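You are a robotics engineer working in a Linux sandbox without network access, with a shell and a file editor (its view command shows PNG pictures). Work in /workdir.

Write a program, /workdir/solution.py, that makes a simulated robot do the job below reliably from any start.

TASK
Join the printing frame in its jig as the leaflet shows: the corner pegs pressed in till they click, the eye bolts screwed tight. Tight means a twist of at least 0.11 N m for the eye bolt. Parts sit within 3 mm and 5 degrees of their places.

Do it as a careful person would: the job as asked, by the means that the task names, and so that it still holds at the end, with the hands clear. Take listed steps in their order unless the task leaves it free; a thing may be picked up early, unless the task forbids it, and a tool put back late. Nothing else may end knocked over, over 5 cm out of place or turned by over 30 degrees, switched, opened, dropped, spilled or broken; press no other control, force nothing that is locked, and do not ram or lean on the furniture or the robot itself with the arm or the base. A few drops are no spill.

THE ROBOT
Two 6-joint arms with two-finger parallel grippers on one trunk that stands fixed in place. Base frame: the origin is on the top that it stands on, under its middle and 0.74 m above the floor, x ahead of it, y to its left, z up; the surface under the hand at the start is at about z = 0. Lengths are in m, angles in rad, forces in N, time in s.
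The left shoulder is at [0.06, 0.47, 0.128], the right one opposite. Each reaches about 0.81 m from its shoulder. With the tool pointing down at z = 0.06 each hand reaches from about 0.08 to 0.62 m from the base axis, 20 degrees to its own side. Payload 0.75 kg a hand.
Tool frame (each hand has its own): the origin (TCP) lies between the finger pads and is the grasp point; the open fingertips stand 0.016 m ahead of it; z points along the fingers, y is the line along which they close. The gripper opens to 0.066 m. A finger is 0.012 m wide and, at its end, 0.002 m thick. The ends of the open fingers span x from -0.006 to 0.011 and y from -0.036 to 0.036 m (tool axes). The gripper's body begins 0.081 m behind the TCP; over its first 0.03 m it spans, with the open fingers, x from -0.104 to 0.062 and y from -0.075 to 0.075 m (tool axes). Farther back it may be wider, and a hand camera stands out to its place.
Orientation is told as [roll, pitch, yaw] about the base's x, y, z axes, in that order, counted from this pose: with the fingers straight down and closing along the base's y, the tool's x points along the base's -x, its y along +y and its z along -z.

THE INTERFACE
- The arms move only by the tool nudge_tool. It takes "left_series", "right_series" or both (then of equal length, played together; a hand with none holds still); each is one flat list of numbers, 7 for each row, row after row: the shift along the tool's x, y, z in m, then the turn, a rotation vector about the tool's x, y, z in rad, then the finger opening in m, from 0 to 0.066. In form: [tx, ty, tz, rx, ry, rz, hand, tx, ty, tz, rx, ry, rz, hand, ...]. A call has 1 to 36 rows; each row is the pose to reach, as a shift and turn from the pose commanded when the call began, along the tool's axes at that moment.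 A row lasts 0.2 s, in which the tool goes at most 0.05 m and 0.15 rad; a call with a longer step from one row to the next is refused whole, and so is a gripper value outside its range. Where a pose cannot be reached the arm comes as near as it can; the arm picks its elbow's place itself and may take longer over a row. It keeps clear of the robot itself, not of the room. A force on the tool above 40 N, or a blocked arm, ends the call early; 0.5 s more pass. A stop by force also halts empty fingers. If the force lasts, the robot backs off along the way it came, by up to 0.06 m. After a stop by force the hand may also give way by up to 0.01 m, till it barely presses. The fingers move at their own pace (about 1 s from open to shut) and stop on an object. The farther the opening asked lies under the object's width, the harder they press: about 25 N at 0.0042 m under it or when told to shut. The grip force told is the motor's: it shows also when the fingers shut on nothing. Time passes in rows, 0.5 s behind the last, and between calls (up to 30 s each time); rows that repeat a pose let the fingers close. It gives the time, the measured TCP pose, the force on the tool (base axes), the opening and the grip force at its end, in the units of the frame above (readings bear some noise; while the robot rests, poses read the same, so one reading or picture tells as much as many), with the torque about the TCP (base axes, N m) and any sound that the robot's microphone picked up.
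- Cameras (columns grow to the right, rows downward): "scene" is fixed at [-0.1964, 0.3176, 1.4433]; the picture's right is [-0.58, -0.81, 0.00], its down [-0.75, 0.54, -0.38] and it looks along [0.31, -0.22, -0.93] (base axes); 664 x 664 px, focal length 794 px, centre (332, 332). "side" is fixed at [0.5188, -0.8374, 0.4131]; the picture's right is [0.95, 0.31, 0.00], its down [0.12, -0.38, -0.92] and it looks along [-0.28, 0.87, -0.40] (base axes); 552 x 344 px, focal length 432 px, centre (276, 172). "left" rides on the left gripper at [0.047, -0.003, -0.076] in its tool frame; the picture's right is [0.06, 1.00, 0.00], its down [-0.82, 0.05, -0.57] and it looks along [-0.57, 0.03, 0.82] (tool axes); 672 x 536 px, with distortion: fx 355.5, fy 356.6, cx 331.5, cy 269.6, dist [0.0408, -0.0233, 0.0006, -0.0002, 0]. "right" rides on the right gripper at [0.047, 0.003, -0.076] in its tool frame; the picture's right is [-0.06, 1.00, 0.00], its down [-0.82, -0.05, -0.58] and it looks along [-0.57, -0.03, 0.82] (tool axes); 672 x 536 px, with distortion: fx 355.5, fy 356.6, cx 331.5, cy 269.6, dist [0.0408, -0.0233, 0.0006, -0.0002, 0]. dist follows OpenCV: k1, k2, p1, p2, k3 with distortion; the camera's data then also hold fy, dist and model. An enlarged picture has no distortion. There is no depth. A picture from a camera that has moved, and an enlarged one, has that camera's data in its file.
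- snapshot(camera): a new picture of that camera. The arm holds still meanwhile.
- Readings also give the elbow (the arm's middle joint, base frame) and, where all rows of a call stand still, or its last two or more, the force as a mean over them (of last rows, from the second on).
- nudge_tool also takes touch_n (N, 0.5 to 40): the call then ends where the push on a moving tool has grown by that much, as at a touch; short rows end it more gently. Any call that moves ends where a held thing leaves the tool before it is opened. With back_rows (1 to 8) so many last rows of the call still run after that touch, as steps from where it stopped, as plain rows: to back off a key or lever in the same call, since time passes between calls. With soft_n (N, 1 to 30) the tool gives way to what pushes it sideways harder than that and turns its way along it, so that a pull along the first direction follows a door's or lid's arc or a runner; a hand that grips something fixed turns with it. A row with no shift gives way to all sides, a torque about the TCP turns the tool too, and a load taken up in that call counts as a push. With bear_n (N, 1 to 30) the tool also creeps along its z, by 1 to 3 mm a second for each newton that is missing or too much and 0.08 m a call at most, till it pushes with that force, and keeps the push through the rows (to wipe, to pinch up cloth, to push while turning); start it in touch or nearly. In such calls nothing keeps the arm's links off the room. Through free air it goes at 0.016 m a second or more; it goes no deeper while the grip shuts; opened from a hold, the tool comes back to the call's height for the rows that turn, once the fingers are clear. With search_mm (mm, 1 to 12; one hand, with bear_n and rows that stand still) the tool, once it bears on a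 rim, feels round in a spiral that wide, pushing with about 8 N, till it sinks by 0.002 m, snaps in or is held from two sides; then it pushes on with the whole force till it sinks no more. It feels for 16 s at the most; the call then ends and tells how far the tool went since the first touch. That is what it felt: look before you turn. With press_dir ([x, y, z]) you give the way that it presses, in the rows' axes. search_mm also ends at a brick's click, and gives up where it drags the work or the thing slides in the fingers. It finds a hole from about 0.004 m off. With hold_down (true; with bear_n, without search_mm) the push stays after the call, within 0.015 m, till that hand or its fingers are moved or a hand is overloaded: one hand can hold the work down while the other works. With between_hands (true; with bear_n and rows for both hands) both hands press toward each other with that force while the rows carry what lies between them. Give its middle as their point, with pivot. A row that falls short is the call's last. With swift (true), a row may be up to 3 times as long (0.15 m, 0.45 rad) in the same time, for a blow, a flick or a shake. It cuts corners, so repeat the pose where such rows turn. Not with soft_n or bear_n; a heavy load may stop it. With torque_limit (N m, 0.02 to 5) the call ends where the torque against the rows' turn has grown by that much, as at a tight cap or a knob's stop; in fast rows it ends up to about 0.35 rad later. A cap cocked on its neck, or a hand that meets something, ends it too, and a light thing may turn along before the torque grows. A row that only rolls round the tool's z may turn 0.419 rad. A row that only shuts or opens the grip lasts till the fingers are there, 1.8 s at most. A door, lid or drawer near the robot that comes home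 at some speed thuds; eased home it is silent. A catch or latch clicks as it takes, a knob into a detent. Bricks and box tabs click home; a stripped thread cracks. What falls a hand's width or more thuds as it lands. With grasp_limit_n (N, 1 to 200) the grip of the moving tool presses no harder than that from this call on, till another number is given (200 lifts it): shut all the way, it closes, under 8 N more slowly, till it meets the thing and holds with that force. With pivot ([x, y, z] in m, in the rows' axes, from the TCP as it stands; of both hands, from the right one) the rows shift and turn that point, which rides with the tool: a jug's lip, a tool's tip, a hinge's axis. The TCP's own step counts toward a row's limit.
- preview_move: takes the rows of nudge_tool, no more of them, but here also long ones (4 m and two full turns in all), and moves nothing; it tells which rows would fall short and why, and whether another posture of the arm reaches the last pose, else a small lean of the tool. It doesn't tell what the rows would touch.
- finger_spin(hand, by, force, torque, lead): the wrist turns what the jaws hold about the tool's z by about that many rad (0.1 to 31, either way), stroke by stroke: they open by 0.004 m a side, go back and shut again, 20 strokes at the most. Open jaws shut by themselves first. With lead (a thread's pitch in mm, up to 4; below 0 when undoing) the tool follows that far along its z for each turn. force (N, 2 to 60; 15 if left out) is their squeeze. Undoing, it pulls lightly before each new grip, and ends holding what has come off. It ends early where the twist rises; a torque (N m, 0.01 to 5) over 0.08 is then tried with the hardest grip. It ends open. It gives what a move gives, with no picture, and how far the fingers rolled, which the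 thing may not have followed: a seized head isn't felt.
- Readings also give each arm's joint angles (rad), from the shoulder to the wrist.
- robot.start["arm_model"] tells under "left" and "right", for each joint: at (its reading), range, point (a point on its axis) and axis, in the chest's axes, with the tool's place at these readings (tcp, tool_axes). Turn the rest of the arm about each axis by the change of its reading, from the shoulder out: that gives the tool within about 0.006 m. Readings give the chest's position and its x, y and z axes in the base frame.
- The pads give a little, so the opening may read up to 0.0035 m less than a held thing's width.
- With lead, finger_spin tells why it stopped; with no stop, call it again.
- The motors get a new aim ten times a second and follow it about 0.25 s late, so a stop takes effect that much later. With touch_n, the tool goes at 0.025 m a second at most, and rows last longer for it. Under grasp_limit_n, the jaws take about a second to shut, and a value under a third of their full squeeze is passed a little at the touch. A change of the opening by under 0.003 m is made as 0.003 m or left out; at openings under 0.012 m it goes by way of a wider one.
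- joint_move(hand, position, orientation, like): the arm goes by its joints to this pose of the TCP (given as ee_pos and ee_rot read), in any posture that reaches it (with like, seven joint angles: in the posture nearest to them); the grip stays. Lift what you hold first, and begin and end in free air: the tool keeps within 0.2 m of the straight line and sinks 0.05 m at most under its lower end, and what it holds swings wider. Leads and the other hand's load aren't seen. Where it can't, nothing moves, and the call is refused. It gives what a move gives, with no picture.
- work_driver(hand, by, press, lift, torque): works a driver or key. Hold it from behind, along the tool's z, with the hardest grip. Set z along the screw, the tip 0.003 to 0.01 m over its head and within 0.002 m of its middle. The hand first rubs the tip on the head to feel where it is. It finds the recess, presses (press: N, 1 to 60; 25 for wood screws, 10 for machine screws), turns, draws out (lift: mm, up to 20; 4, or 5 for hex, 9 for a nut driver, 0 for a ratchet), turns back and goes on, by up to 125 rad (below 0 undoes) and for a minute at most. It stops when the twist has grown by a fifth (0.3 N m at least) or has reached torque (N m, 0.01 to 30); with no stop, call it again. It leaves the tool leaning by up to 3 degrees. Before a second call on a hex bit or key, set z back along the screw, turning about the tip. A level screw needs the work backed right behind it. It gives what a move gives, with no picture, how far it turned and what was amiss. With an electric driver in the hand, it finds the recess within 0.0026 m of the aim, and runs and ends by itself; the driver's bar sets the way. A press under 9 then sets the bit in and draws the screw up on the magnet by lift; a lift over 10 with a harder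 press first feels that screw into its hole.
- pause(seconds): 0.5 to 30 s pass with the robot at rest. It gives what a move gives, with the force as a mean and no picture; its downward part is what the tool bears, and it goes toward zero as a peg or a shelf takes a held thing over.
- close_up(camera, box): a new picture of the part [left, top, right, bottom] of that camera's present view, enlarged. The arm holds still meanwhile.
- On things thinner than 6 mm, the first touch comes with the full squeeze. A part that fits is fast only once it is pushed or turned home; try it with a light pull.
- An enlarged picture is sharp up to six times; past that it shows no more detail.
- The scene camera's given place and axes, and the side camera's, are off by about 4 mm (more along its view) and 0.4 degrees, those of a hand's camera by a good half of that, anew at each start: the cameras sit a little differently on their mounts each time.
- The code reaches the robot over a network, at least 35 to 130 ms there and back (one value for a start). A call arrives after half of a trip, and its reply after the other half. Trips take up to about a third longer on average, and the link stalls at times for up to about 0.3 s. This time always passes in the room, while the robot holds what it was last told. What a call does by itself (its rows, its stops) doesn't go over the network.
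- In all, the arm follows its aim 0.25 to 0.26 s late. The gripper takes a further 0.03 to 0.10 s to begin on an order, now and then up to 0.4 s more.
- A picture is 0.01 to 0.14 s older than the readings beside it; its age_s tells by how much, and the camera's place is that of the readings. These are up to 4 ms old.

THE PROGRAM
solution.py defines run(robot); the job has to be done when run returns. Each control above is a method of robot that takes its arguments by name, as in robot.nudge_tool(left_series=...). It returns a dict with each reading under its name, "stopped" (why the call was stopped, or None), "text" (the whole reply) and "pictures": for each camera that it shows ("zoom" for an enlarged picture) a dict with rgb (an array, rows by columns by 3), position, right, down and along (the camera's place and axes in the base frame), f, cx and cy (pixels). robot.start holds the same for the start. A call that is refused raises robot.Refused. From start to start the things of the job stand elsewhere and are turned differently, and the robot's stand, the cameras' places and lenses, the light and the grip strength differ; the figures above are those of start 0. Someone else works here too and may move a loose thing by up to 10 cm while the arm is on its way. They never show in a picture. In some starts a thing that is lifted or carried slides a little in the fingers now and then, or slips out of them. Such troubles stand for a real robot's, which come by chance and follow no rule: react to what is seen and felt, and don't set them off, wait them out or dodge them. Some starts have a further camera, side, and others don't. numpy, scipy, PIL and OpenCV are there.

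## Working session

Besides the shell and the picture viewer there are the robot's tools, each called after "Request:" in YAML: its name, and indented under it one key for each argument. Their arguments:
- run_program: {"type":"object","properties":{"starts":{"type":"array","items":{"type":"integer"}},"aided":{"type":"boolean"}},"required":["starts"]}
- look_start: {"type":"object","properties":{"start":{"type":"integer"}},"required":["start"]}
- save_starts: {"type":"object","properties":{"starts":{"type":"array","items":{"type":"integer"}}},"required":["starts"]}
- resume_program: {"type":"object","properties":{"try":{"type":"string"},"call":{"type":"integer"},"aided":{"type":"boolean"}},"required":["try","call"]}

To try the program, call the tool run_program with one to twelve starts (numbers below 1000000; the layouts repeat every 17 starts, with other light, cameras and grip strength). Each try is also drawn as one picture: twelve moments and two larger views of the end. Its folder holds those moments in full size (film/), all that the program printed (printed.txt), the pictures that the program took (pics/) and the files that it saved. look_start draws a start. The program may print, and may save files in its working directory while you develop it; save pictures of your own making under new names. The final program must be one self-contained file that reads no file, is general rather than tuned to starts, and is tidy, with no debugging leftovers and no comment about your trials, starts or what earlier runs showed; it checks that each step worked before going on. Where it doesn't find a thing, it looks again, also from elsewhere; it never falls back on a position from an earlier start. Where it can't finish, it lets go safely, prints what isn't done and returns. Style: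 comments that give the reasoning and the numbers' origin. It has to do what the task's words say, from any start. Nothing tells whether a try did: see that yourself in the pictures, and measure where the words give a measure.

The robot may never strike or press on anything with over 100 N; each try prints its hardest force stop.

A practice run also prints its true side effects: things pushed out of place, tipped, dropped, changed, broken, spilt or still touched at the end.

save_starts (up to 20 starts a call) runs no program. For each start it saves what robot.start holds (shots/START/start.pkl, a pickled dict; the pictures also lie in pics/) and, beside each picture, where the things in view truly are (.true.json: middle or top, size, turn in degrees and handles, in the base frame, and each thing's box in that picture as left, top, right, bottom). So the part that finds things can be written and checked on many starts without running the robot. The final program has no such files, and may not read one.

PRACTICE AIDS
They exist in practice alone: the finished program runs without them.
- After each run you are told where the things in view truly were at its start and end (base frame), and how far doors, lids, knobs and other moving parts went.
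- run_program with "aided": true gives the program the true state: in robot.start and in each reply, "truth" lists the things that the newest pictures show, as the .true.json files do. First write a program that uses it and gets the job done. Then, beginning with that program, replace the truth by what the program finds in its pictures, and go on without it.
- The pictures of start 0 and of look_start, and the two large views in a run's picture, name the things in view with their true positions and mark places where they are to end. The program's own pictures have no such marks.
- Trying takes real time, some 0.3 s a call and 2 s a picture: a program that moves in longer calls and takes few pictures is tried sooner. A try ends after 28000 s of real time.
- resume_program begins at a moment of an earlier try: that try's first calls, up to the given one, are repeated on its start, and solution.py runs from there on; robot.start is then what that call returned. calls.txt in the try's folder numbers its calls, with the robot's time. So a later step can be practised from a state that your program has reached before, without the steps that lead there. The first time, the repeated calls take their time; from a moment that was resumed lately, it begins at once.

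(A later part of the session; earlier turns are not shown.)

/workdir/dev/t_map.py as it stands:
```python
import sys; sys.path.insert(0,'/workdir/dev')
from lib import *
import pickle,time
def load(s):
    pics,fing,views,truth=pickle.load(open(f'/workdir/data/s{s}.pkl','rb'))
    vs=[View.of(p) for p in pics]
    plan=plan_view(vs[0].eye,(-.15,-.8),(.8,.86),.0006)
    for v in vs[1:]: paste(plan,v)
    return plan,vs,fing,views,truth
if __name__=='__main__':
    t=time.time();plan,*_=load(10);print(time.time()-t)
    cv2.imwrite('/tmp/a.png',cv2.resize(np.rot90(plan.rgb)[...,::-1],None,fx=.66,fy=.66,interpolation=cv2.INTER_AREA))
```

```bash
cd /workdir/dev; cat parts/h_arm.py parts/i_look.py parts/j_plan.py
```

```text
# ---------------------------------------------------------------- moving an arm

OPEN = 0.066
FOLDED = np.array([0, -0.25, 1.85, 0, 1.55, 0])  # the hand 0.28 m out and 0.2 m up, pointing down


class TrueChain:
    """The arm as it really stands in the room: the nominal chain with 18 small errors.

    These are six joint offsets, the stretch of two links, the shift and tilt of its base and of
    its fingertips. SPREAD is how large each may be; together they leave some 0.2 mm unexplained.
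    """
    SPREAD = np.array([15, 7, 5, 45, 35, 45, 4, 4, 10, 10, 1.5, 5, 7, 1.2, 0.3, 1.2, 3, 3]) / 1000

    def __init__(self, chain, errors):
        self.errors, self.chain = errors, copy.copy(chain)
        self.chain.upper, self.chain.fore = chain.upper * (1 + errors[6]), chain.fore * (1 + errors[7])
        self.base = nudged(shift(chain.shoulder), np.r_[errors[8:13], 0]) @ shift(-chain.shoulder)
        self.tip = nudged(TIP, np.r_[errors[13:], 0])

    def hand(self, q):
        return self.base @ self.chain.tool(q + self.errors[:6]) @ self.tip

    def solve(self, T, near=np.zeros(6)):
        q = self.chain.solve(inv(self.base) @ T @ inv(self.tip))
        return None if q is None else near + wrap(q - self.errors[:6] - near)


@functools.lru_cache
def hand_balls(opening):
    """Points on the fingers and balls round the gripper, its two cameras and the wrist."""
    fingers = [(x * (0.005 + 0.36 * d), way * (opening / 2 + y), -d, 0)
               for d in (0, 0.006, 0.012, 0.019, 0.027, 0.04, 0.06) for y in (0.1 * d, 0.002 + 0.45 * d)
               for x in (-1, 0, 1) for way in (1, -1)]
    body = [(0, y, -0.112, 0.03) for y in (-0.055, 0, 0.055)]
    body += [(0.045, 0, -0.108, 0.022), (-0.05, 0, -0.13, 0.03), (-0.09, 0, -0.132, 0.031),
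             (0, 0, -0.16, 0.045), (0, 0, -0.215, 0.045)]
    return np.array(fingers + body)


def moved_balls(T, balls):
    return np.c_[carry(T, balls[:, :3]), balls[:, 3]]


class Arm:
    """Joint angles q are as read; poses are the fingertips' true ones in the room."""

    def __init__(self, robot, side):
        start = robot.start
        self.robot, self.side, self.room = robot, side, None
        self.chain = Chain(start["arm_model"][side], np.array(start["chest position"]))
        self.true = TrueChain(self.chain, 0 * TrueChain.SPREAD)
        self.doubt = np.diag(TrueChain.SPREAD ** 2)
        self.inward = -np.sign(self.chain.shoulder[1])
        self.note(start)
        self.aim, self.trim, self.opening = self.q, np.zeros((2, 6)), OPEN
        self.width_bias = self.read("width") - OPEN
        self.held, self.in_hand = None, np.eye(4)
        view = View.of(start["pictures"][side])
        view.T = self.told_mount = inv(self.chain.tool(self.q)) @ view.T
        # The camera sits some millimetres off its told place; the fingers in its picture show where.
        fingers = fit_edges(Fingers(OPEN), TIP, [view], [0.003] * 3 + [0.004] * 3,
                            (0.01, 0.006, 0.003, 0.0015, 0.001, 0.0006))[0]
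        self.mount = inv(fingers) @ view.T

    # ---- readings

    def note(self, reply):
        self.reply = reply
        T = pose(Rotation.from_euler("xyz", self.read("ee_rot")).as_matrix() @ DOWN, self.read("ee_pos"))
        coarse = self.chain.joints(self.read("joint angles"))
        fine = self.chain.solve(T, coarse)  # the pose is read more finely than the angles
        self.q = coarse if fine is None or np.abs(fine - coarse).max() > 0.2 else fine
        return reply

    def read(self, name):
        return np.array(self.reply[f"{self.side}_{name}"])

    @property
    def hand(self):
        return self.true.hand(self.q)

    @property
    def width(self):
        return max(0.0, float(self.read("width") - self.width_bias))

    def balls(self, q, opening=None):
        """Balls that cover the hand and the arm."""
        _, joints, _ = self.chain.frames(q)
        links = np.vstack([np.linspace(joints[1], joints[2], 5)[2:], np.linspace(joints[2], joints[3], 6)])
        return np.vstack([moved_balls(self.true.hand(q), hand_balls(round(max(self.opening, self.width) if opening is None else opening, 3))),
                          np.c_[carry(self.true.base, links), np.full(len(links), 0.045)]])

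    # ---- looking

    def look(self):
        """A picture from this hand. The ground in it shows where the hand truly is."""
        view = View.of(self.robot.snapshot(camera=self.side)["pictures"][self.side])
        q = self.chain.solve(view.T @ inv(self.told_mount), self.q)
        self.q = self.q if q is None else q
        view.T = self.hand @ self.mount
        view.hide([carry(self.hand, b) for b in Fingers(self.width).bodies()], 2)
        held = [carry(self.hand @ self.in_hand, self.held.shape.corners)] if self.held else []
        # The errors drift a little with posture and load.
        self.doubt += np.diag(np.minimum(TrueChain.SPREAD / 50, 0.0004) ** 2)
        J = self.sensitivity()
        slack = 3 * np.sqrt(np.diag(J @ self.doubt @ J.T) @ (1, 1, 1, 0.02, 0.02, 0.02))
        for reach in (np.clip(slack, 0.005, 0.04), 0.02):
            bare = view.without(self.room.bodies() + held, 5)
            information = self.room.ground.locate(bare, reach)
            if information is not None:
                self.learn(bare.T, inv(information) + np.diag(np.repeat([0.0001, 0.0007], 3) ** 2))
                break
        view.T = self.hand @ self.mount
        return view

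    def sensitivity(self):
        """How the camera's pose changes with each of the arm's errors."""
        chains = [TrueChain(self.chain, self.true.errors + step) for step in np.eye(len(self.doubt)) * 1e-5]
        return np.array([gap(self.hand @ self.mount, c.hand(self.q) @ self.mount) for c in chains]).T / 1e-5

    def learn(self, camera, noise):
        """Correct the arm's errors by one sighting of its camera (an iterated Kalman step)."""
        before = self.true.errors
        for _ in range(3):
            J = self.sensitivity()
            gain = self.doubt @ J.T @ inv(J @ self.doubt @ J.T + noise)
            miss = gap(self.hand @ self.mount, camera) + J @ (self.true.errors - before)
            self.true = TrueChain(self.chain, before + gain @ miss)
        self.doubt -= gain @ J @ self.doubt

    # ---- moving

    def lead(self, q, way):
        """How far the aims must lie beyond q: by the sag under gravity and, for a joint that is to
        move (way 1 or -1), by its friction's dead band. Both were read off slow moves to and fro;
        the trim learns what differs on the day."""
        _, joints, _ = self.chain.frames(q)
        out, fore = norm((joints[3] - joints[1])[:2]), norm((joints[3] - joints[2])[:2])
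        sag = np.array([0, -0.037 * out, -0.035 * fore, 0, 0, 0])
        band = np.array([0.0025, 0.004 + 0.016 * out, 0.007, 0.0015, 0.003, 0.002])
        return sag + self.trim[0] + way * (band + self.trim[1])

    def send(self, aims, **options):
        """Send rows; they count from the pose last commanded, which is self.aim's."""
        origin, series = inv(self.chain.tool(self.aim)), []
        for aim in aims:
            step = origin @ self.chain.tool(aim)
            series += [*step[:3, 3], *rotvec(step), self.opening]
        self.note(self.robot.nudge_tool(**{f"{self.side}_series": [float(x) for x in series]}, **options))
        self.aim = aims[-1]
        if self.reply["stopped"] or "bear_n" in options:  # then the robot has moved its own aim
            self.aim = self.q + self.lead(self.q, 0)
        return self.reply

    def reach(self, T):
        q = self.true.solve(T, self.q)
        if q is None or self.chain.margin(q) < 0.02:
            raise Setback(f"the {self.side} arm can't reach there")
        return q

    def follow(self, path):
        """Go through joint angles in free air. Rows end a millimetre or two off their aim."""
        aims = [q + self.lead(q, 0) for q in path]
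        for k in range(0, len(aims), 36):
            if self.send(aims[k:k + 36])["stopped"]:
                raise Setback(f"the {self.side} arm was stopped: {self.reply['stopped']}")

    def step(self, T, free=True):
        """A short move by the joints, which repeats to 0.25 mm. A joint that is nearly right is
        aimed at the middle of its dead band, where it rests. Misses in free air teach the trim."""
        goal = self.reach(T)
        way = np.sign(goal - self.q) * (np.abs(goal - self.q) > 0.0008)
        aim = goal + self.lead(goal, way)
        tool = self.chain.tool(aim)
        try:
            self.note(self.robot.joint_move(
                hand=self.side, position=tool[:3, 3].tolist(),
                orientation=Rotation.from_matrix(tool[:3, :3] @ DOWN).as_euler("xyz").tolist(),
                like=np.insert(aim * self.chain.sign, 2, 0).tolist()))
        except self.robot.Refused as refusal:
            raise Setback(f"the {self.side} arm refuses a move: {refusal}") from None
        self.aim = aim
        if free:
            self.trim += np.clip(goal - self.q, -0.008, 0.008) * np.array([0.35 * way ** 2, 0.2 * way])

    def settle(self, T, within=0.0004):
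        """Step to T until the readings agree. Sideways errors count most."""
        for _ in range(7):
            self.step(T)
            if norm(gap(self.hand, T) * (1, 1, 0.4, 0.02, 0.02, 0.08)) < within:
                break

    def grip(self, opening, **options):
        self.opening = float(np.clip(opening, 0, OPEN))
        self.send([self.aim] * 2, **options)
        return self.width

    def sweep(self, goal, lift=0.0, pull=0.0):
        """Joint angles on the way to goal, eased, and raised and drawn in along the middle."""
        t = np.linspace(0, 1, 41)[:, None]
        bulge = lift * np.array([0, -1, 0, 0, 1, 0]) + pull * np.array([0, -1, 1.1, 0, -0.1, 0])
        path = self.q + (goal - self.q) * t * t * (3 - 2 * t) + bulge * (1 - (2 * t - 1) ** 4)
        tools = [self.chain.tool(q) for q in path]
        steps = np.array([gap(a, b) for a, b in zip(tools, tools[1:])])
        # At the fastest, a row goes 0.036 m or 0.11 rad, well within the limits.
        rows = np.r_[0, np.cumsum(np.max([norm(steps[:, :3], axis=1) / 0.036, norm(steps[:, 3:], axis=1) / 0.11,
                                          np.abs(np.diff(path, axis=0)).max(1) / 0.15], 0))]
        pace = np.convolve(np.ones(int(rows[-1]) + 1), np.ones(4))
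        at = np.cumsum(pace) / pace.sum() * rows[-1]
        return np.array([np.interp(at, rows, column) for column in path.T]).T

    def sweep_balls(self, path):
        """For each point of the path, the balls of the arm and of what it holds."""
        load = self.held.shape.balls if self.held else np.zeros((0, 4))
        return np.array([np.vstack([self.balls(q), moved_balls(self.true.hand(q) @ self.in_hand, load)])
                         for q in path])

    def route(self, goal):
        """The lowest path to those joint angles that keeps 15 mm from everything, less near its
        ends; failing that, one that keeps 5 mm."""
        ways = sorted(itertools.product((0.02, 0.06, 0.12, 0.2, 0.35), (0, 0.15, -0.15, 0.35, -0.35, 0.6)),
                      key=lambda way: 4 * way[0] + abs(way[1]))
        tight = min(0, self.room.clearance(self.sweep_balls([self.q])[0]) - 0.001)
        for margin, (lift, pull) in itertools.product((0.015, 0.005), ways):
            path = np.vstack([self.q, self.sweep(goal, lift, pull)])
            balls = self.sweep_balls([path[-1], *path, *(path[1:] + path[:-1]) / 2])
            ahead, behind = (norm(balls[..., :3] - end[:, :3], axis=-1) for end in balls[:2])
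            balls[..., 3] += np.minimum(margin, np.minimum(ahead / 8, tight + behind / 8))
            if self.chain.margin(path) > 0.02 and self.room.clearance(balls.reshape(-1, 4)) > 0:
                return path[1:]
        raise Setback(f"the {self.side} arm finds no clear way")

    def travel(self, T):
        goal = self.true.solve(T)
        if goal is None:
            raise Setback(f"the {self.side} arm can't reach there")
        self.follow(self.route(goal))
        self.step(T)

    def ease(self, T):
        """How much leeway the joints have at the pose T; below 0 it can't be used.

        A straight elbow (0.2 rad) and a straight wrist can't be steered finely.
        """
        q = self.true.solve(T)
        return -1.0 if q is None else min(self.chain.margin(q) - 0.08, q[2] - 0.45, q[4] - 0.3)

    def fold(self, waist=0.0):
        """Draw the hand up and in, then swing it; at 0 it is out of the other arm's reach."""
        for angle in (self.q[0], waist):
            if np.abs(self.q - np.r_[angle, FOLDED[1:]]).max() > 0.1:
                self.follow(self.sweep(np.r_[angle, FOLDED[1:]], 0.05 * (angle != waist)))

    def lower(self, T, pace=0.003):
        """Go straight down to T in steps, or until something holds the hand up; a step then
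        presses with 10 to 20 N. Gives how far above T the hand has stayed."""
        height = self.hand[2, 3] - T[2, 3]
        for aimed in np.linspace(height, 0, 2 + int(max(height, 0) / pace))[1:]:
            self.step(shift(Z * aimed) @ T, free=False)
            height = self.hand[2, 3] - T[2, 3]
            if height > aimed + 0.0015 and self.read("force")[2] > 3:
                break
        return height

    def rise(self, by):
        self.step(shift(Z * by) @ self.hand, free=False)


# ---------------------------------------------------------------- looking about

def upright(spot, yaw, tilt=0.0, lean=0.0):
    """A hand's pose. At yaw 0 its camera is toward the robot; tilt lowers the camera's side."""
    return pose(turn(Z * yaw) @ DOWN @ turn(-Y * tilt) @ turn(X * lean), spot)


class Lookout:
    """Keeps track of the things, with the scene camera and both hands."""

    def __init__(self, robot):
        self.robot = robot
        self.arms = [Arm(robot, side) for side in ("left", "right")]
        self.room = Room([arm.chain.shoulder for arm in self.arms])
        for arm in self.arms:
            arm.room = self.room
            arm.rise(0)  # from here on its aim is known

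    def use(self, arm):
        """Only one arm is over the work at a time."""
        for other in self.arms:
            if other is not arm:
                other.fold()

    def scene(self, box=None):
        """A picture of the scene camera, or of a part of its view, with the arms blanked out."""
        if box is None:
            view = View.of(self.robot.snapshot(camera="scene")["pictures"]["scene"])
        else:
            view = View.of(self.robot.close_up(camera="scene", box=box)["pictures"]["zoom"])
        for arm in self.arms:
            view.hide([ball[:3] + circle(10) * (ball[3] + 0.025) for ball in arm.balls(arm.q)])
        return view

    def survey(self):
        """A plan of the whole bench at 0.6 mm a pixel, from nine enlarged pictures.

        Meanwhile the arms swing back behind the bench's edge, inward since a wall may be near.
        """
        for arm in self.arms:
            arm.fold(2.7 * arm.inward)
            arm.follow(arm.sweep(np.array([2.7 * arm.inward, 0.2, 1.3, 0, 1.6, 0])))
        whole = View.of(self.robot.start["pictures"]["scene"])
        plan, size = plan_view(whole.eye, (-0.06, -0.8), (0.8, 0.86), 0.0006), whole.hidden.shape[::-1]
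        for corner in itertools.product((0, 0.328, 0.655), repeat=2):
            paste(plan, self.scene((np.r_[corner, np.add(corner, 0.345)] * np.tile(size, 2)).tolist()))
        for arm in self.arms:
            arm.fold()
        return plan

    def calibrate(self, arm):
        """A few looks at the ground with the wrist set differently tell an arm's errors apart."""
        self.use(arm)
        waist = heading(self.room.jig.middle - arm.chain.shoulder)
        for out, swing_by, yaw, tilt in ((0.36, 0, 0, 0), (0.3, 0.3, 1.4, -0.5), (0.45, 0.2, -0.6, 0.3)):
            angle = waist + swing_by * arm.inward
            spot = arm.chain.shoulder * (1, 1, 0) + turn(Z * angle) @ (out, 0, 0.1)
            arm.travel(upright(spot, angle + yaw * arm.inward, tilt))
            arm.look()


# ---------------------------------------------------------------- planning a move

HOVER = 0.045  # the hand stops this far above a thing or a place, to look
Hold = collections.namedtuple("Hold", "cost arm grasp width opening goal release")


def above(T, height=HOVER):
    return shift(Z * height) @ T


def tilt_of(T):
    return between(T[:3, 2], -Z)


class Planner:
    """Chooses the arm, the grasp and, where no one grasp serves at both ends, a stopover.

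    A grasp is the hand's pose in the thing's axes. The wrist can't lie flat on the bench, so a
    peg or bolt is stood up by taking it with the hand tilted one way and tilting it the other.
    """

    def __init__(self, room, arms, thing):
        self.room, self.arms, self.thing, self.shape = room, arms, thing, thing.shape

    def grasps(self, T):
        """(cost, grasp, width) for the thing resting at T."""
        if self.thing.kind not in SMALL:
            for along, yaw, tilt in itertools.product((0, 0.02, -0.02, 0.04, -0.04), (0, np.pi),
                                                      (0, 0.25, -0.25, 0.5, -0.5)):
                yield 12 * abs(along), upright((along, 0, 0.009), yaw, tilt), WIDTH
            return
        floor = carry(T, self.shape.corners)[:, 2].min()
        turns = rad(range(0, 360, 30 if abs(T[2, 2]) > 0.9 else 180))
        for (along, askew, width, cost), yaw, tilt in itertools.product(self.shape.SITES, turns, self.shape.TILTS):
            H = upright(carry(T, Z * along), heading(T[:3, 2]) + askew + yaw, tilt)
            # The fingertips pass its axis as far as their lower corner allows, or just barely.
            depth = (H[2, 3] - floor - 0.0018 - 0.005 * abs(np.sin(tilt))) / np.cos(tilt)
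            yield cost, inv(T) @ H @ shift(Z * min(depth, 0.002 if askew > 1 else 0.005)), width
            if depth > 0.003 and abs(tilt) < 0.4:
                yield cost + 1, inv(T) @ H @ shift(Z * 0.001), width

    def strain(self, arm, H):
        """How awkward a pose of the hand is; infinite where it can't be had."""
        ease = min(arm.ease(H), arm.ease(above(H))) if tilt_of(H) < 1.08 else -1
        return np.inf if ease < 0 else tilt_of(H) ** 2 + 1.5 * max(0, 0.3 - ease)

    def opening(self, hold, T, gaps):
        """The widest opening that has room at T, of those that leave these gaps a side; or None."""
        for opening in hold.width + 2 * np.array(gaps):
            low, high = (hold.arm.balls(hold.arm.true.solve(at @ hold.grasp), opening) for at in (T, above(T)))
            if self.room.clearance(np.vstack([low, high + (0, 0, 0, 0.004)]), [self.thing]) > 0.001:
                return opening

    def takes(self, T, choices):
        """Those of the holds in choices that can take the thing at T, with their openings."""
        for hold in choices:
            cost = hold.cost + self.strain(hold.arm, T @ hold.grasp)
            opening = cost < np.inf and self.opening(hold, T, (0.007, 0.004, 0.002))
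            if opening:
                yield hold._replace(cost=cost + 0.002 / (opening - hold.width), opening=opening)

    def leaves(self, goals, choices):
        """Those that can leave it at one of the goals, each with the goal that suits it best."""
        for hold in choices:
            costs = [self.strain(hold.arm, goal @ hold.grasp) for goal in goals]
            for k in np.argsort(costs)[:np.isfinite(costs).sum()]:
                release = self.opening(hold, goals[k], (0.005, 0.003))
                if release:
                    yield hold._replace(cost=hold.cost + costs[k], goal=goals[k], release=release)
                    break

    def holds(self, T, arms):
        return [Hold(cost, arm, grasp, width, 0, None, 0)
                for cost, grasp, width in self.grasps(T) for arm in arms]

    def direct(self, goals, arms):
        """The best hold that takes the thing to one of the goals with one of these arms, or None."""
        holds = self.takes(self.thing.T, self.holds(self.thing.T, arms))
        return min(self.leaves(goals, holds), key=lambda hold: hold.cost, default=None)

    def vacant(self, T):
        """Whether the thing would lie flat at T, and apart from the others."""
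        balls = moved_balls(T, self.shape.balls)
        outside = self.room.ground.board_distance(balls[:, :3])
        # Only a bar may stop over on the jig, in the lane between the long bars' places.
        lane = np.abs(carry(inv(self.room.jig.T), balls[:, :3])[:, 1]).max() < 0.04
        if outside.min() < 0.015 and not (lane and outside.max() < 0.01 and self.thing.kind not in SMALL):
            return False
        return self.room.clearance(balls, [self.thing, self.room.jig], floor=-1) > 0.015

    def stopover(self, firsts, resting, goals=None, arms=()):
        """The best of the holds in firsts that lays the thing down, turned like resting, on a
        spot from which one of the arms could take it on to one of the goals; or None."""
        level = self.shape.at_rest()
        legs = [(list(firsts), resting)]
        if goals is not None:
            legs.append((list(self.leaves(goals, self.holds(level, arms))), level))
        grid = ground_grid((0.07, self.room.low[1] + 0.1), (0.5, self.room.high[1] - 0.1), 0.02)
        spots = np.array([flat(x, y, self.room.ground.height((x, y, 0)), 0) for x, y, _ in grid.reshape(-1, 3)])
        spots = np.concatenate([spots @ flat(0, 0, 0, yaw) for yaw in rad(range(0, 360, 15))])
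        # A quick first ranking: the wrist is at ease 0.25 to 0.53 m from the shoulder.
        rank = 0.3 * norm(spots[:, :3, 3] - self.thing.middle, axis=1)
        for holds, T in legs:
            costs = [np.full(len(spots), np.inf)]
            for hold in holds:
                wrist = (spots @ (T @ hold.grasp @ (0, 0, -0.22, 1)))[:, :3] - hold.arm.chain.shoulder
                excess = np.maximum(np.abs(norm(wrist, axis=1) - 0.39) - 0.14, 0)
                costs.append(np.where(excess < 0.06, hold.cost + tilt_of(T @ hold.grasp) ** 2 + 8 * excess, np.inf))
            rank += np.min(costs, 0)
        found = []
        for spot in spots[np.argsort(rank)[:np.isfinite(rank).sum()]]:
            if self.vacant(spot @ level):
                onward = [min((h.cost for h in self.takes(spot @ T, holds)), default=np.inf) for holds, T in legs[1:]]
                if sum(onward) < np.inf:
                    best = sorted(self.leaves([spot @ resting], legs[0][0]), key=lambda hold: hold.cost)[:1]
                    found += [hold._replace(cost=hold.cost + sum(onward)) for hold in best]
            if len(found) == 4:
                break
        return min(found, key=lambda hold: hold.cost, default=None)

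    def resting(self, T):
        """The pose T brought to the origin and down to the ground, heading along x."""
        if self.thing.kind != "bolt":
            return self.shape.at_rest()
        T = pose(turn(-Z * heading(T[:3, 2])) @ T[:3, :3]) @ shift(-Z * self.shape.HEAD)
        return above(T, -carry(T, self.shape.corners)[:, 2].min())

    def by_stopover(self, goals, arms):
        T = self.thing.T
        return self.stopover(self.takes(T, self.holds(T, self.arms)), self.resting(T), goals, arms)
```

```bash
cd /workdir/dev; cat tools.py; echo ------; cat t_plan.py; echo ------; cat x_bars.py; echo -----; cat mont.py; ls ../data ../runs ../shots; df -h /workdir | tail -1
```

```text
from t_map import *
def truthT(t):
    n=t['name'];y=rad(t['yaw']);c=np.array(t['centre'])
    kind={'pale long bar':'pale bar','dark long bar':'dark bar','short bar':'short bar','corner peg':'peg','eye bolt':'bolt','peg holder':'peg holder','eye bolt holder':'bolt holder'}.get(n)
    if kind is None: return None,None
    if kind in('peg','bolt'):
        R=turn(Z*y)@turn(X*rad(t['tilt']));return kind,pose(R,c)@shift(-SHAPES[kind].middle)
    return kind,flat(c[0],c[1],c[2]-t['size'][2]/2,y+(0 if 'long' in n else np.pi/2))
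def overlay(view,shape,T,size=400,pad=1.15,centre=None,radius=None,gamma=.7):
    m=carry(T,shape.middle if centre is None else centre);c=view.project(m);r=(radius or shape.radius)*pad*view.scale(m);k=size/2/r
    M=np.array([[k,0,size/2-k*c[0]],[0,k,size/2-k*c[1]]])
    im=cv2.warpAffine(view.rgb,M,(size,size),flags=cv2.INTER_CUBIC);im=(255*(im/255.)**gamma).astype('u1')
    hid=cv2.warpAffine(view.hidden,M,(size,size),flags=0)>0;im[hid,2]=np.minimum(im[hid,2].astype(int)+40,255)
    if isinstance(shape,EyeBolt): shape.skin=shape.skins[FINE];e=shape.skin[abs((unit(shape.skin[:,3:])*unit(carry(inv(T),view.eye)-shape.skin[:,:3])).sum(1))<.13][::3]
    else: e=shape.edges(carry(inv(T),view.eye))
    for u in (view.project(carry(T,e[:,:3]))-c)*k+size/2: cv2.circle(im,(int(u[0]*16),int(u[1]*16)),14,(255,0,0),-1,cv2.LINE_AA,4)
    return im
def sheet(ims,cols,out='/tmp/a.png'):
    ims=list(ims)
    while len(ims)%cols: ims.append(ims[0]*0)
    cv2.imwrite(out,np.vstack([np.hstack(ims[i:i+cols]) for i in range(0,len(ims),cols)])[...,::-1])
def plan_of(s):
    plan,vs,fing,views,truth=load(s)
    for y in (.47,-.47): plan.hide([np.vstack([circle(8)*.07+(.06,y,0),circle(8)*.06+(.04,y,.2),circle(8)*.06+(-.05,y*.89,.43)]),np.vstack([circle(8)*.06+(-.05,y*.89,.43),circle(8)*.12+(-.32,y*.62,.43),circle(8)*.12+(-.32,y*.62,.2)])])
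    plan.hide([box_corners((-.5,-1,0),(-.06,1,0))])
    return plan,[Thing(*truthT(t)) for t in truth if truthT(t)[0]]
def room0(): return Room([np.array([.06,y,.128]) for y in(.47,-.47)])
------
from tools import *
import os
np.set_printoptions(suppress=True,precision=2,linewidth=170)
class R: pass
def setup(s):
    r=R();r.start=pickle.load(open(f'/workdir/shots/{s}/start.pkl','rb'))
    arms=[Arm(r,x) for x in('left','right')]
    plan,tr=plan_of(s);room=room0();room.chart(plan)
    f=f'/workdir/data/things{s}.pkl'
    if not os.path.exists(f):
        d=room.spot(plan);pickle.dump([(t.kind,t.T,t.merit) for t in room.things+d],open(f,'wb'))
    room.things=[];found=[Thing(*x) for x in pickle.load(open(f,'rb'))]
    for u in tr:
        c=[t for t in found if t.kind==u.kind and norm(t.middle-u.middle)<.025 and t not in room.things]
        if not c: print(s,'missing',u.kind,u.middle)
        room.things.append(min(c,key=lambda t:norm(t.middle-u.middle)) if c else u)
    for t in found:
        if t not in room.things or t.merit<1: print(s,'false' if t not in room.things else 'weak',t.kind,t.middle,'%.2f'%t.merit)
    room.finish_chart([])
    for a in arms:a.room=room
    return room,arms
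def uprights(T,hole,depth): return [T@flat(*hole[:2],hole[2]-depth,y) for y in rad(range(0,360,15))]
for s in map(int,sys.argv[1:]):
    room,arms=setup(s);J=room.jig.T;o=[];t00=time.time()
    def mv(t,goals,A=arms,only=False):
        w=t.kind[:2]+':'
        for i in range(3):
            P=Planner(room,arms,t);h=None if only else P.direct(goals,A);fin=h is not None
            h=h or P.by_stopover(goals,A)
            if h is None: w+='FAIL(%s|%s)'%tuple(''.join(x.arm.side[0] for x in l) for l in(P.takes(t.T,P.holds(t.T,arms)),P.leaves(goals,P.holds(t.shape.at_rest(),A))));t.T=goals[0];break
            a=h.arm
            try:
                for T,held in((t.T,None),(h.goal,t)):
                    a.held=held;a.in_hand=inv(h.grasp);a.opening=h.opening
                    if held: room.things.remove(t)
                    a.follow=lambda p:None;a.step=lambda T:None;a.travel(above(T@h.grasp));a.q=a.true.solve(above(T@h.grasp))
            except Setback:
                w+='NOWAY%d'%bool(a.held);g=a.true.solve(above(T@h.grasp));print(a.q,g)
                for l,p in((.06,0),(.2,.15)):
                    path=a.sweep(g,l,p);print('  ',round(a.chain.margin(path),2),np.array([room.clearance(a.sweep_balls([q])[0])*1e3 for q in path[::2]]).astype(int))
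            if t not in room.things: room.things.append(t)
            a.held=None
            w+='%s%d %.1f/%.1f'%(h.arm.side[0],h.width*1000,tilt_of(t.T@h.grasp),tilt_of(h.goal@h.grasp));t.T=h.goal
            if not fin: w+='@%.2f,%.2f>'%tuple(t.middle[:2])
            if fin or only: break
        o.append(w)
    bh,ph=room.of_kind('bolt holder')[0],room.of_kind('peg holder')[0]
    stands=[[g for k in h.shape.holes for g in uprights(h.T,k,.009)] for h in(bh,ph)]
    for t in room.of_kind('bolt'):
        if room.ground.board_distance(t.middle)<.02: mv(t,stands[0],arms[:1],True)
    sh=room.of_kind('short bar')
    for t,g in((room.of_kind('dark bar')[0],flat(0,.075,BOARD,0)),(room.of_kind('pale bar')[0],flat(0,-.075,BOARD,0)),(sh[0],flat(-.105,0,BOARD,np.pi/2)),(sh[1],flat(.105,0,BOARD,np.pi/2))): mv(t,[J@g,J@g@flat(0,0,0,np.pi)])
    for t,(b,k) in zip(room.of_kind('peg'),itertools.product(sh,(0,1))): mv(t,uprights(b.T,b.shape.holes[k],.016))
    for t,x in zip(room.of_kind('bolt'),(-.05,.05)):
        H=upright(carry(J,(x,.075,.06)),0);k=int(arms[0].ease(H)<.1);mv(t,stands[k],arms[k:k+1]);t.T=J@shift((x,.075,.025));o.append('%.2f'%arms[k].ease(above(H)))
    print(s,J[:2,3],*o,'%.0fs'%(time.time()-t00),flush=True)
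------


def run(robot):
    import time
    np.set_printoptions(suppress=True,precision=2,linewidth=170)
    L=Lookout(robot);room=L.room
    for a in L.arms: a.anchor()
    plan=L.survey();room.chart(plan);d=room.spot(plan);room.finish_chart(d)
    print([(t.kind,round(t.merit,2)) for t in room.things],[(t.kind,round(t.merit,2)) for t in d],[(t.kind,t.middle) for t in room.fixed],room.low,room.high)
    o=Arm.learn
    def learn(s,c,n): print('   innov',s.side,gap(s.hand@s.mount,c)*1e3);o(s,c,n)
    Arm.learn=learn
    ol=Arm.line
    def line(s,T,*a,**k): ol(s,T,*a,**k);print('   line',gap(T,s.hand)*1e3,s.read('force'),'trim',s.trim*1e3,s.reply['stopped'] or '')
    Arm.line=line
    for a in L.arms: L.calibrate(a)
    J=room.jig.T
    shorts=room.of_kind('short bar')
    for t,goal in((room.of_kind('dark bar')[0],flat(0,.075,BOARD,0)),(room.of_kind('pale bar')[0],flat(0,-.075,BOARD,0)),(shorts[0],flat(-.105,0,BOARD,np.pi/2)),(shorts[1],flat(.105,0,BOARD,np.pi/2))):
        opts=[]
        for a in L.arms:
            for f,g,tilt in itertools.product((0,np.pi),(0,np.pi),(0,.25,-.25,.5,-.5)):
                G=upright((0,0,.007),f,tilt);D=J@goal@flat(0,0,0,g)
                e=min(a.ease(shift(Z*u)@P@G) for P in(t.T,D) for u in(0,.05))
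                if e>0: opts.append((abs(tilt)-min(e,.3),a,G,D))
        _,a,G,D=min(opts,key=lambda o:o[0]);print(t.kind,a.side,_)
        L.use(a);a.opening=.05;a.travel(shift(Z*.05)@t.T@G);a.line(shift(Z*.05)@t.T@G)
        v=a.look();T,met,si=t.shape.fit(t.T,[room.sight(v,t)],LEVEL);print('fit',gap(t.T,T)*1e3,met,si);t.T=T
        a.settle(shift(Z*.012)@t.T@G,.001);a.settle(t.T@G)
        print('grip',a.grip(0),a.read('gripper_force'),a.reply['text'].split('chest axes')[1][50:])
        room.things.remove(t);a.held=t;a.in_hand=inv(a.hand)@t.T
        def inhand():
            v=a.look();T,met,si=t.shape.fit(a.hand@a.in_hand,[v],[.002]*3+[.03]*3);print('inhand',gap(a.in_hand,inv(a.hand)@T)*1e3,met,si,a.read('width'));return inv(a.hand)@T
        inhand();a.line(shift(Z*.052)@t.T@G);inhand()
        a.travel(shift(Z*.04)@D@G);a.line(shift(Z*.03)@D@G);a.in_hand=inhand()
        H=D@inv(a.in_hand);a.settle(shift(Z*.02)@H);a.settle(shift(Z*.014)@H,.0007)
        for z in(.008,.003,0,-.002,-.004): a.line(shift(Z*z)@H,free=z>0)
        inhand();a.grip(.04);a.held=None;room.things.append(t);t.T=D;a.line(shift(Z*.05)@H)
        v=a.look();T,met,si=t.shape.fit(t.T,[room.sight(v,t)],LEVEL);print('placed',gap(t.T,T)*1e3,met,si);t.T=T
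-----
import sys
from PIL import Image, ImageDraw
def mont(files,out,cols=3,w=660,label=True):
    ims=[Image.open(f).convert('RGB') for f in files]
    ims=[im.resize((w,int(im.height*w/im.width)),Image.LANCZOS) for im in ims]
    h=max(i.height for i in ims)
    rows=(len(ims)+cols-1)//cols
    W=Image.new('RGB',(w*cols,h*rows))
    for i,im in enumerate(ims):
        if label: ImageDraw.Draw(im).text((3,3),files[i].split('/')[-1],fill=(255,255,0))
        W.paste(im,((i%cols)*w,(i//cols)*h))
    W.save(out)
if __name__=='__main__':
    mont(sys.argv[4:],sys.argv[1],int(sys.argv[2]),int(sys.argv[3]))
../data:
bolts.pkl
close.pkl
crops.pkl
fing.pkl
found.pkl
loc0.pkl
loc1.pkl
loc10.pkl
loc11.pkl
loc12.pkl
loc13.pkl
loc14.pkl
loc2.pkl
loc3.pkl
loc4.pkl
loc5.pkl
loc6.pkl
loc7.pkl
loc8.pkl
loc9.pkl
plancrops.pkl
s0.pkl
s1.pkl
s10.pkl
s11.pkl
s12.pkl
s13.pkl
s14.pkl
s2.pkl
s3.pkl
s4.pkl
s5.pkl
s6.pkl
s7.pkl
s8.pkl
s9.pkl
things0.pkl
things1.pkl
things10.pkl
things11.pkl
things12.pkl
things13.pkl
things14.pkl
things2.pkl
things3.pkl
things4.pkl
things5.pkl
things6.pkl
things7.pkl
things8.pkl
things9.pkl

../runs:
002_start4
003_start4
004_start0
005_start4
006_start0
006_start1
006_start2
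006_start3
006_start5
006_start6
006_start7
006_start8
007_start10
007_start11
007_start12
007_start13
007_start14
007_start15
007_start16
007_start2
007_start9
008_start4
009_start0
009_start4
009_start5
009_start7
010_start7
011_start10
011_start8
012_start10
012_start8
013_start10
014_start10
015_start10
016_start10
016_start8
017_start10

../shots:
0
1
10
11
12
13
14
15
16
2
3
4
5
6
7
8
9
/dev/vda        252G  2.6G   79G   4% /
```

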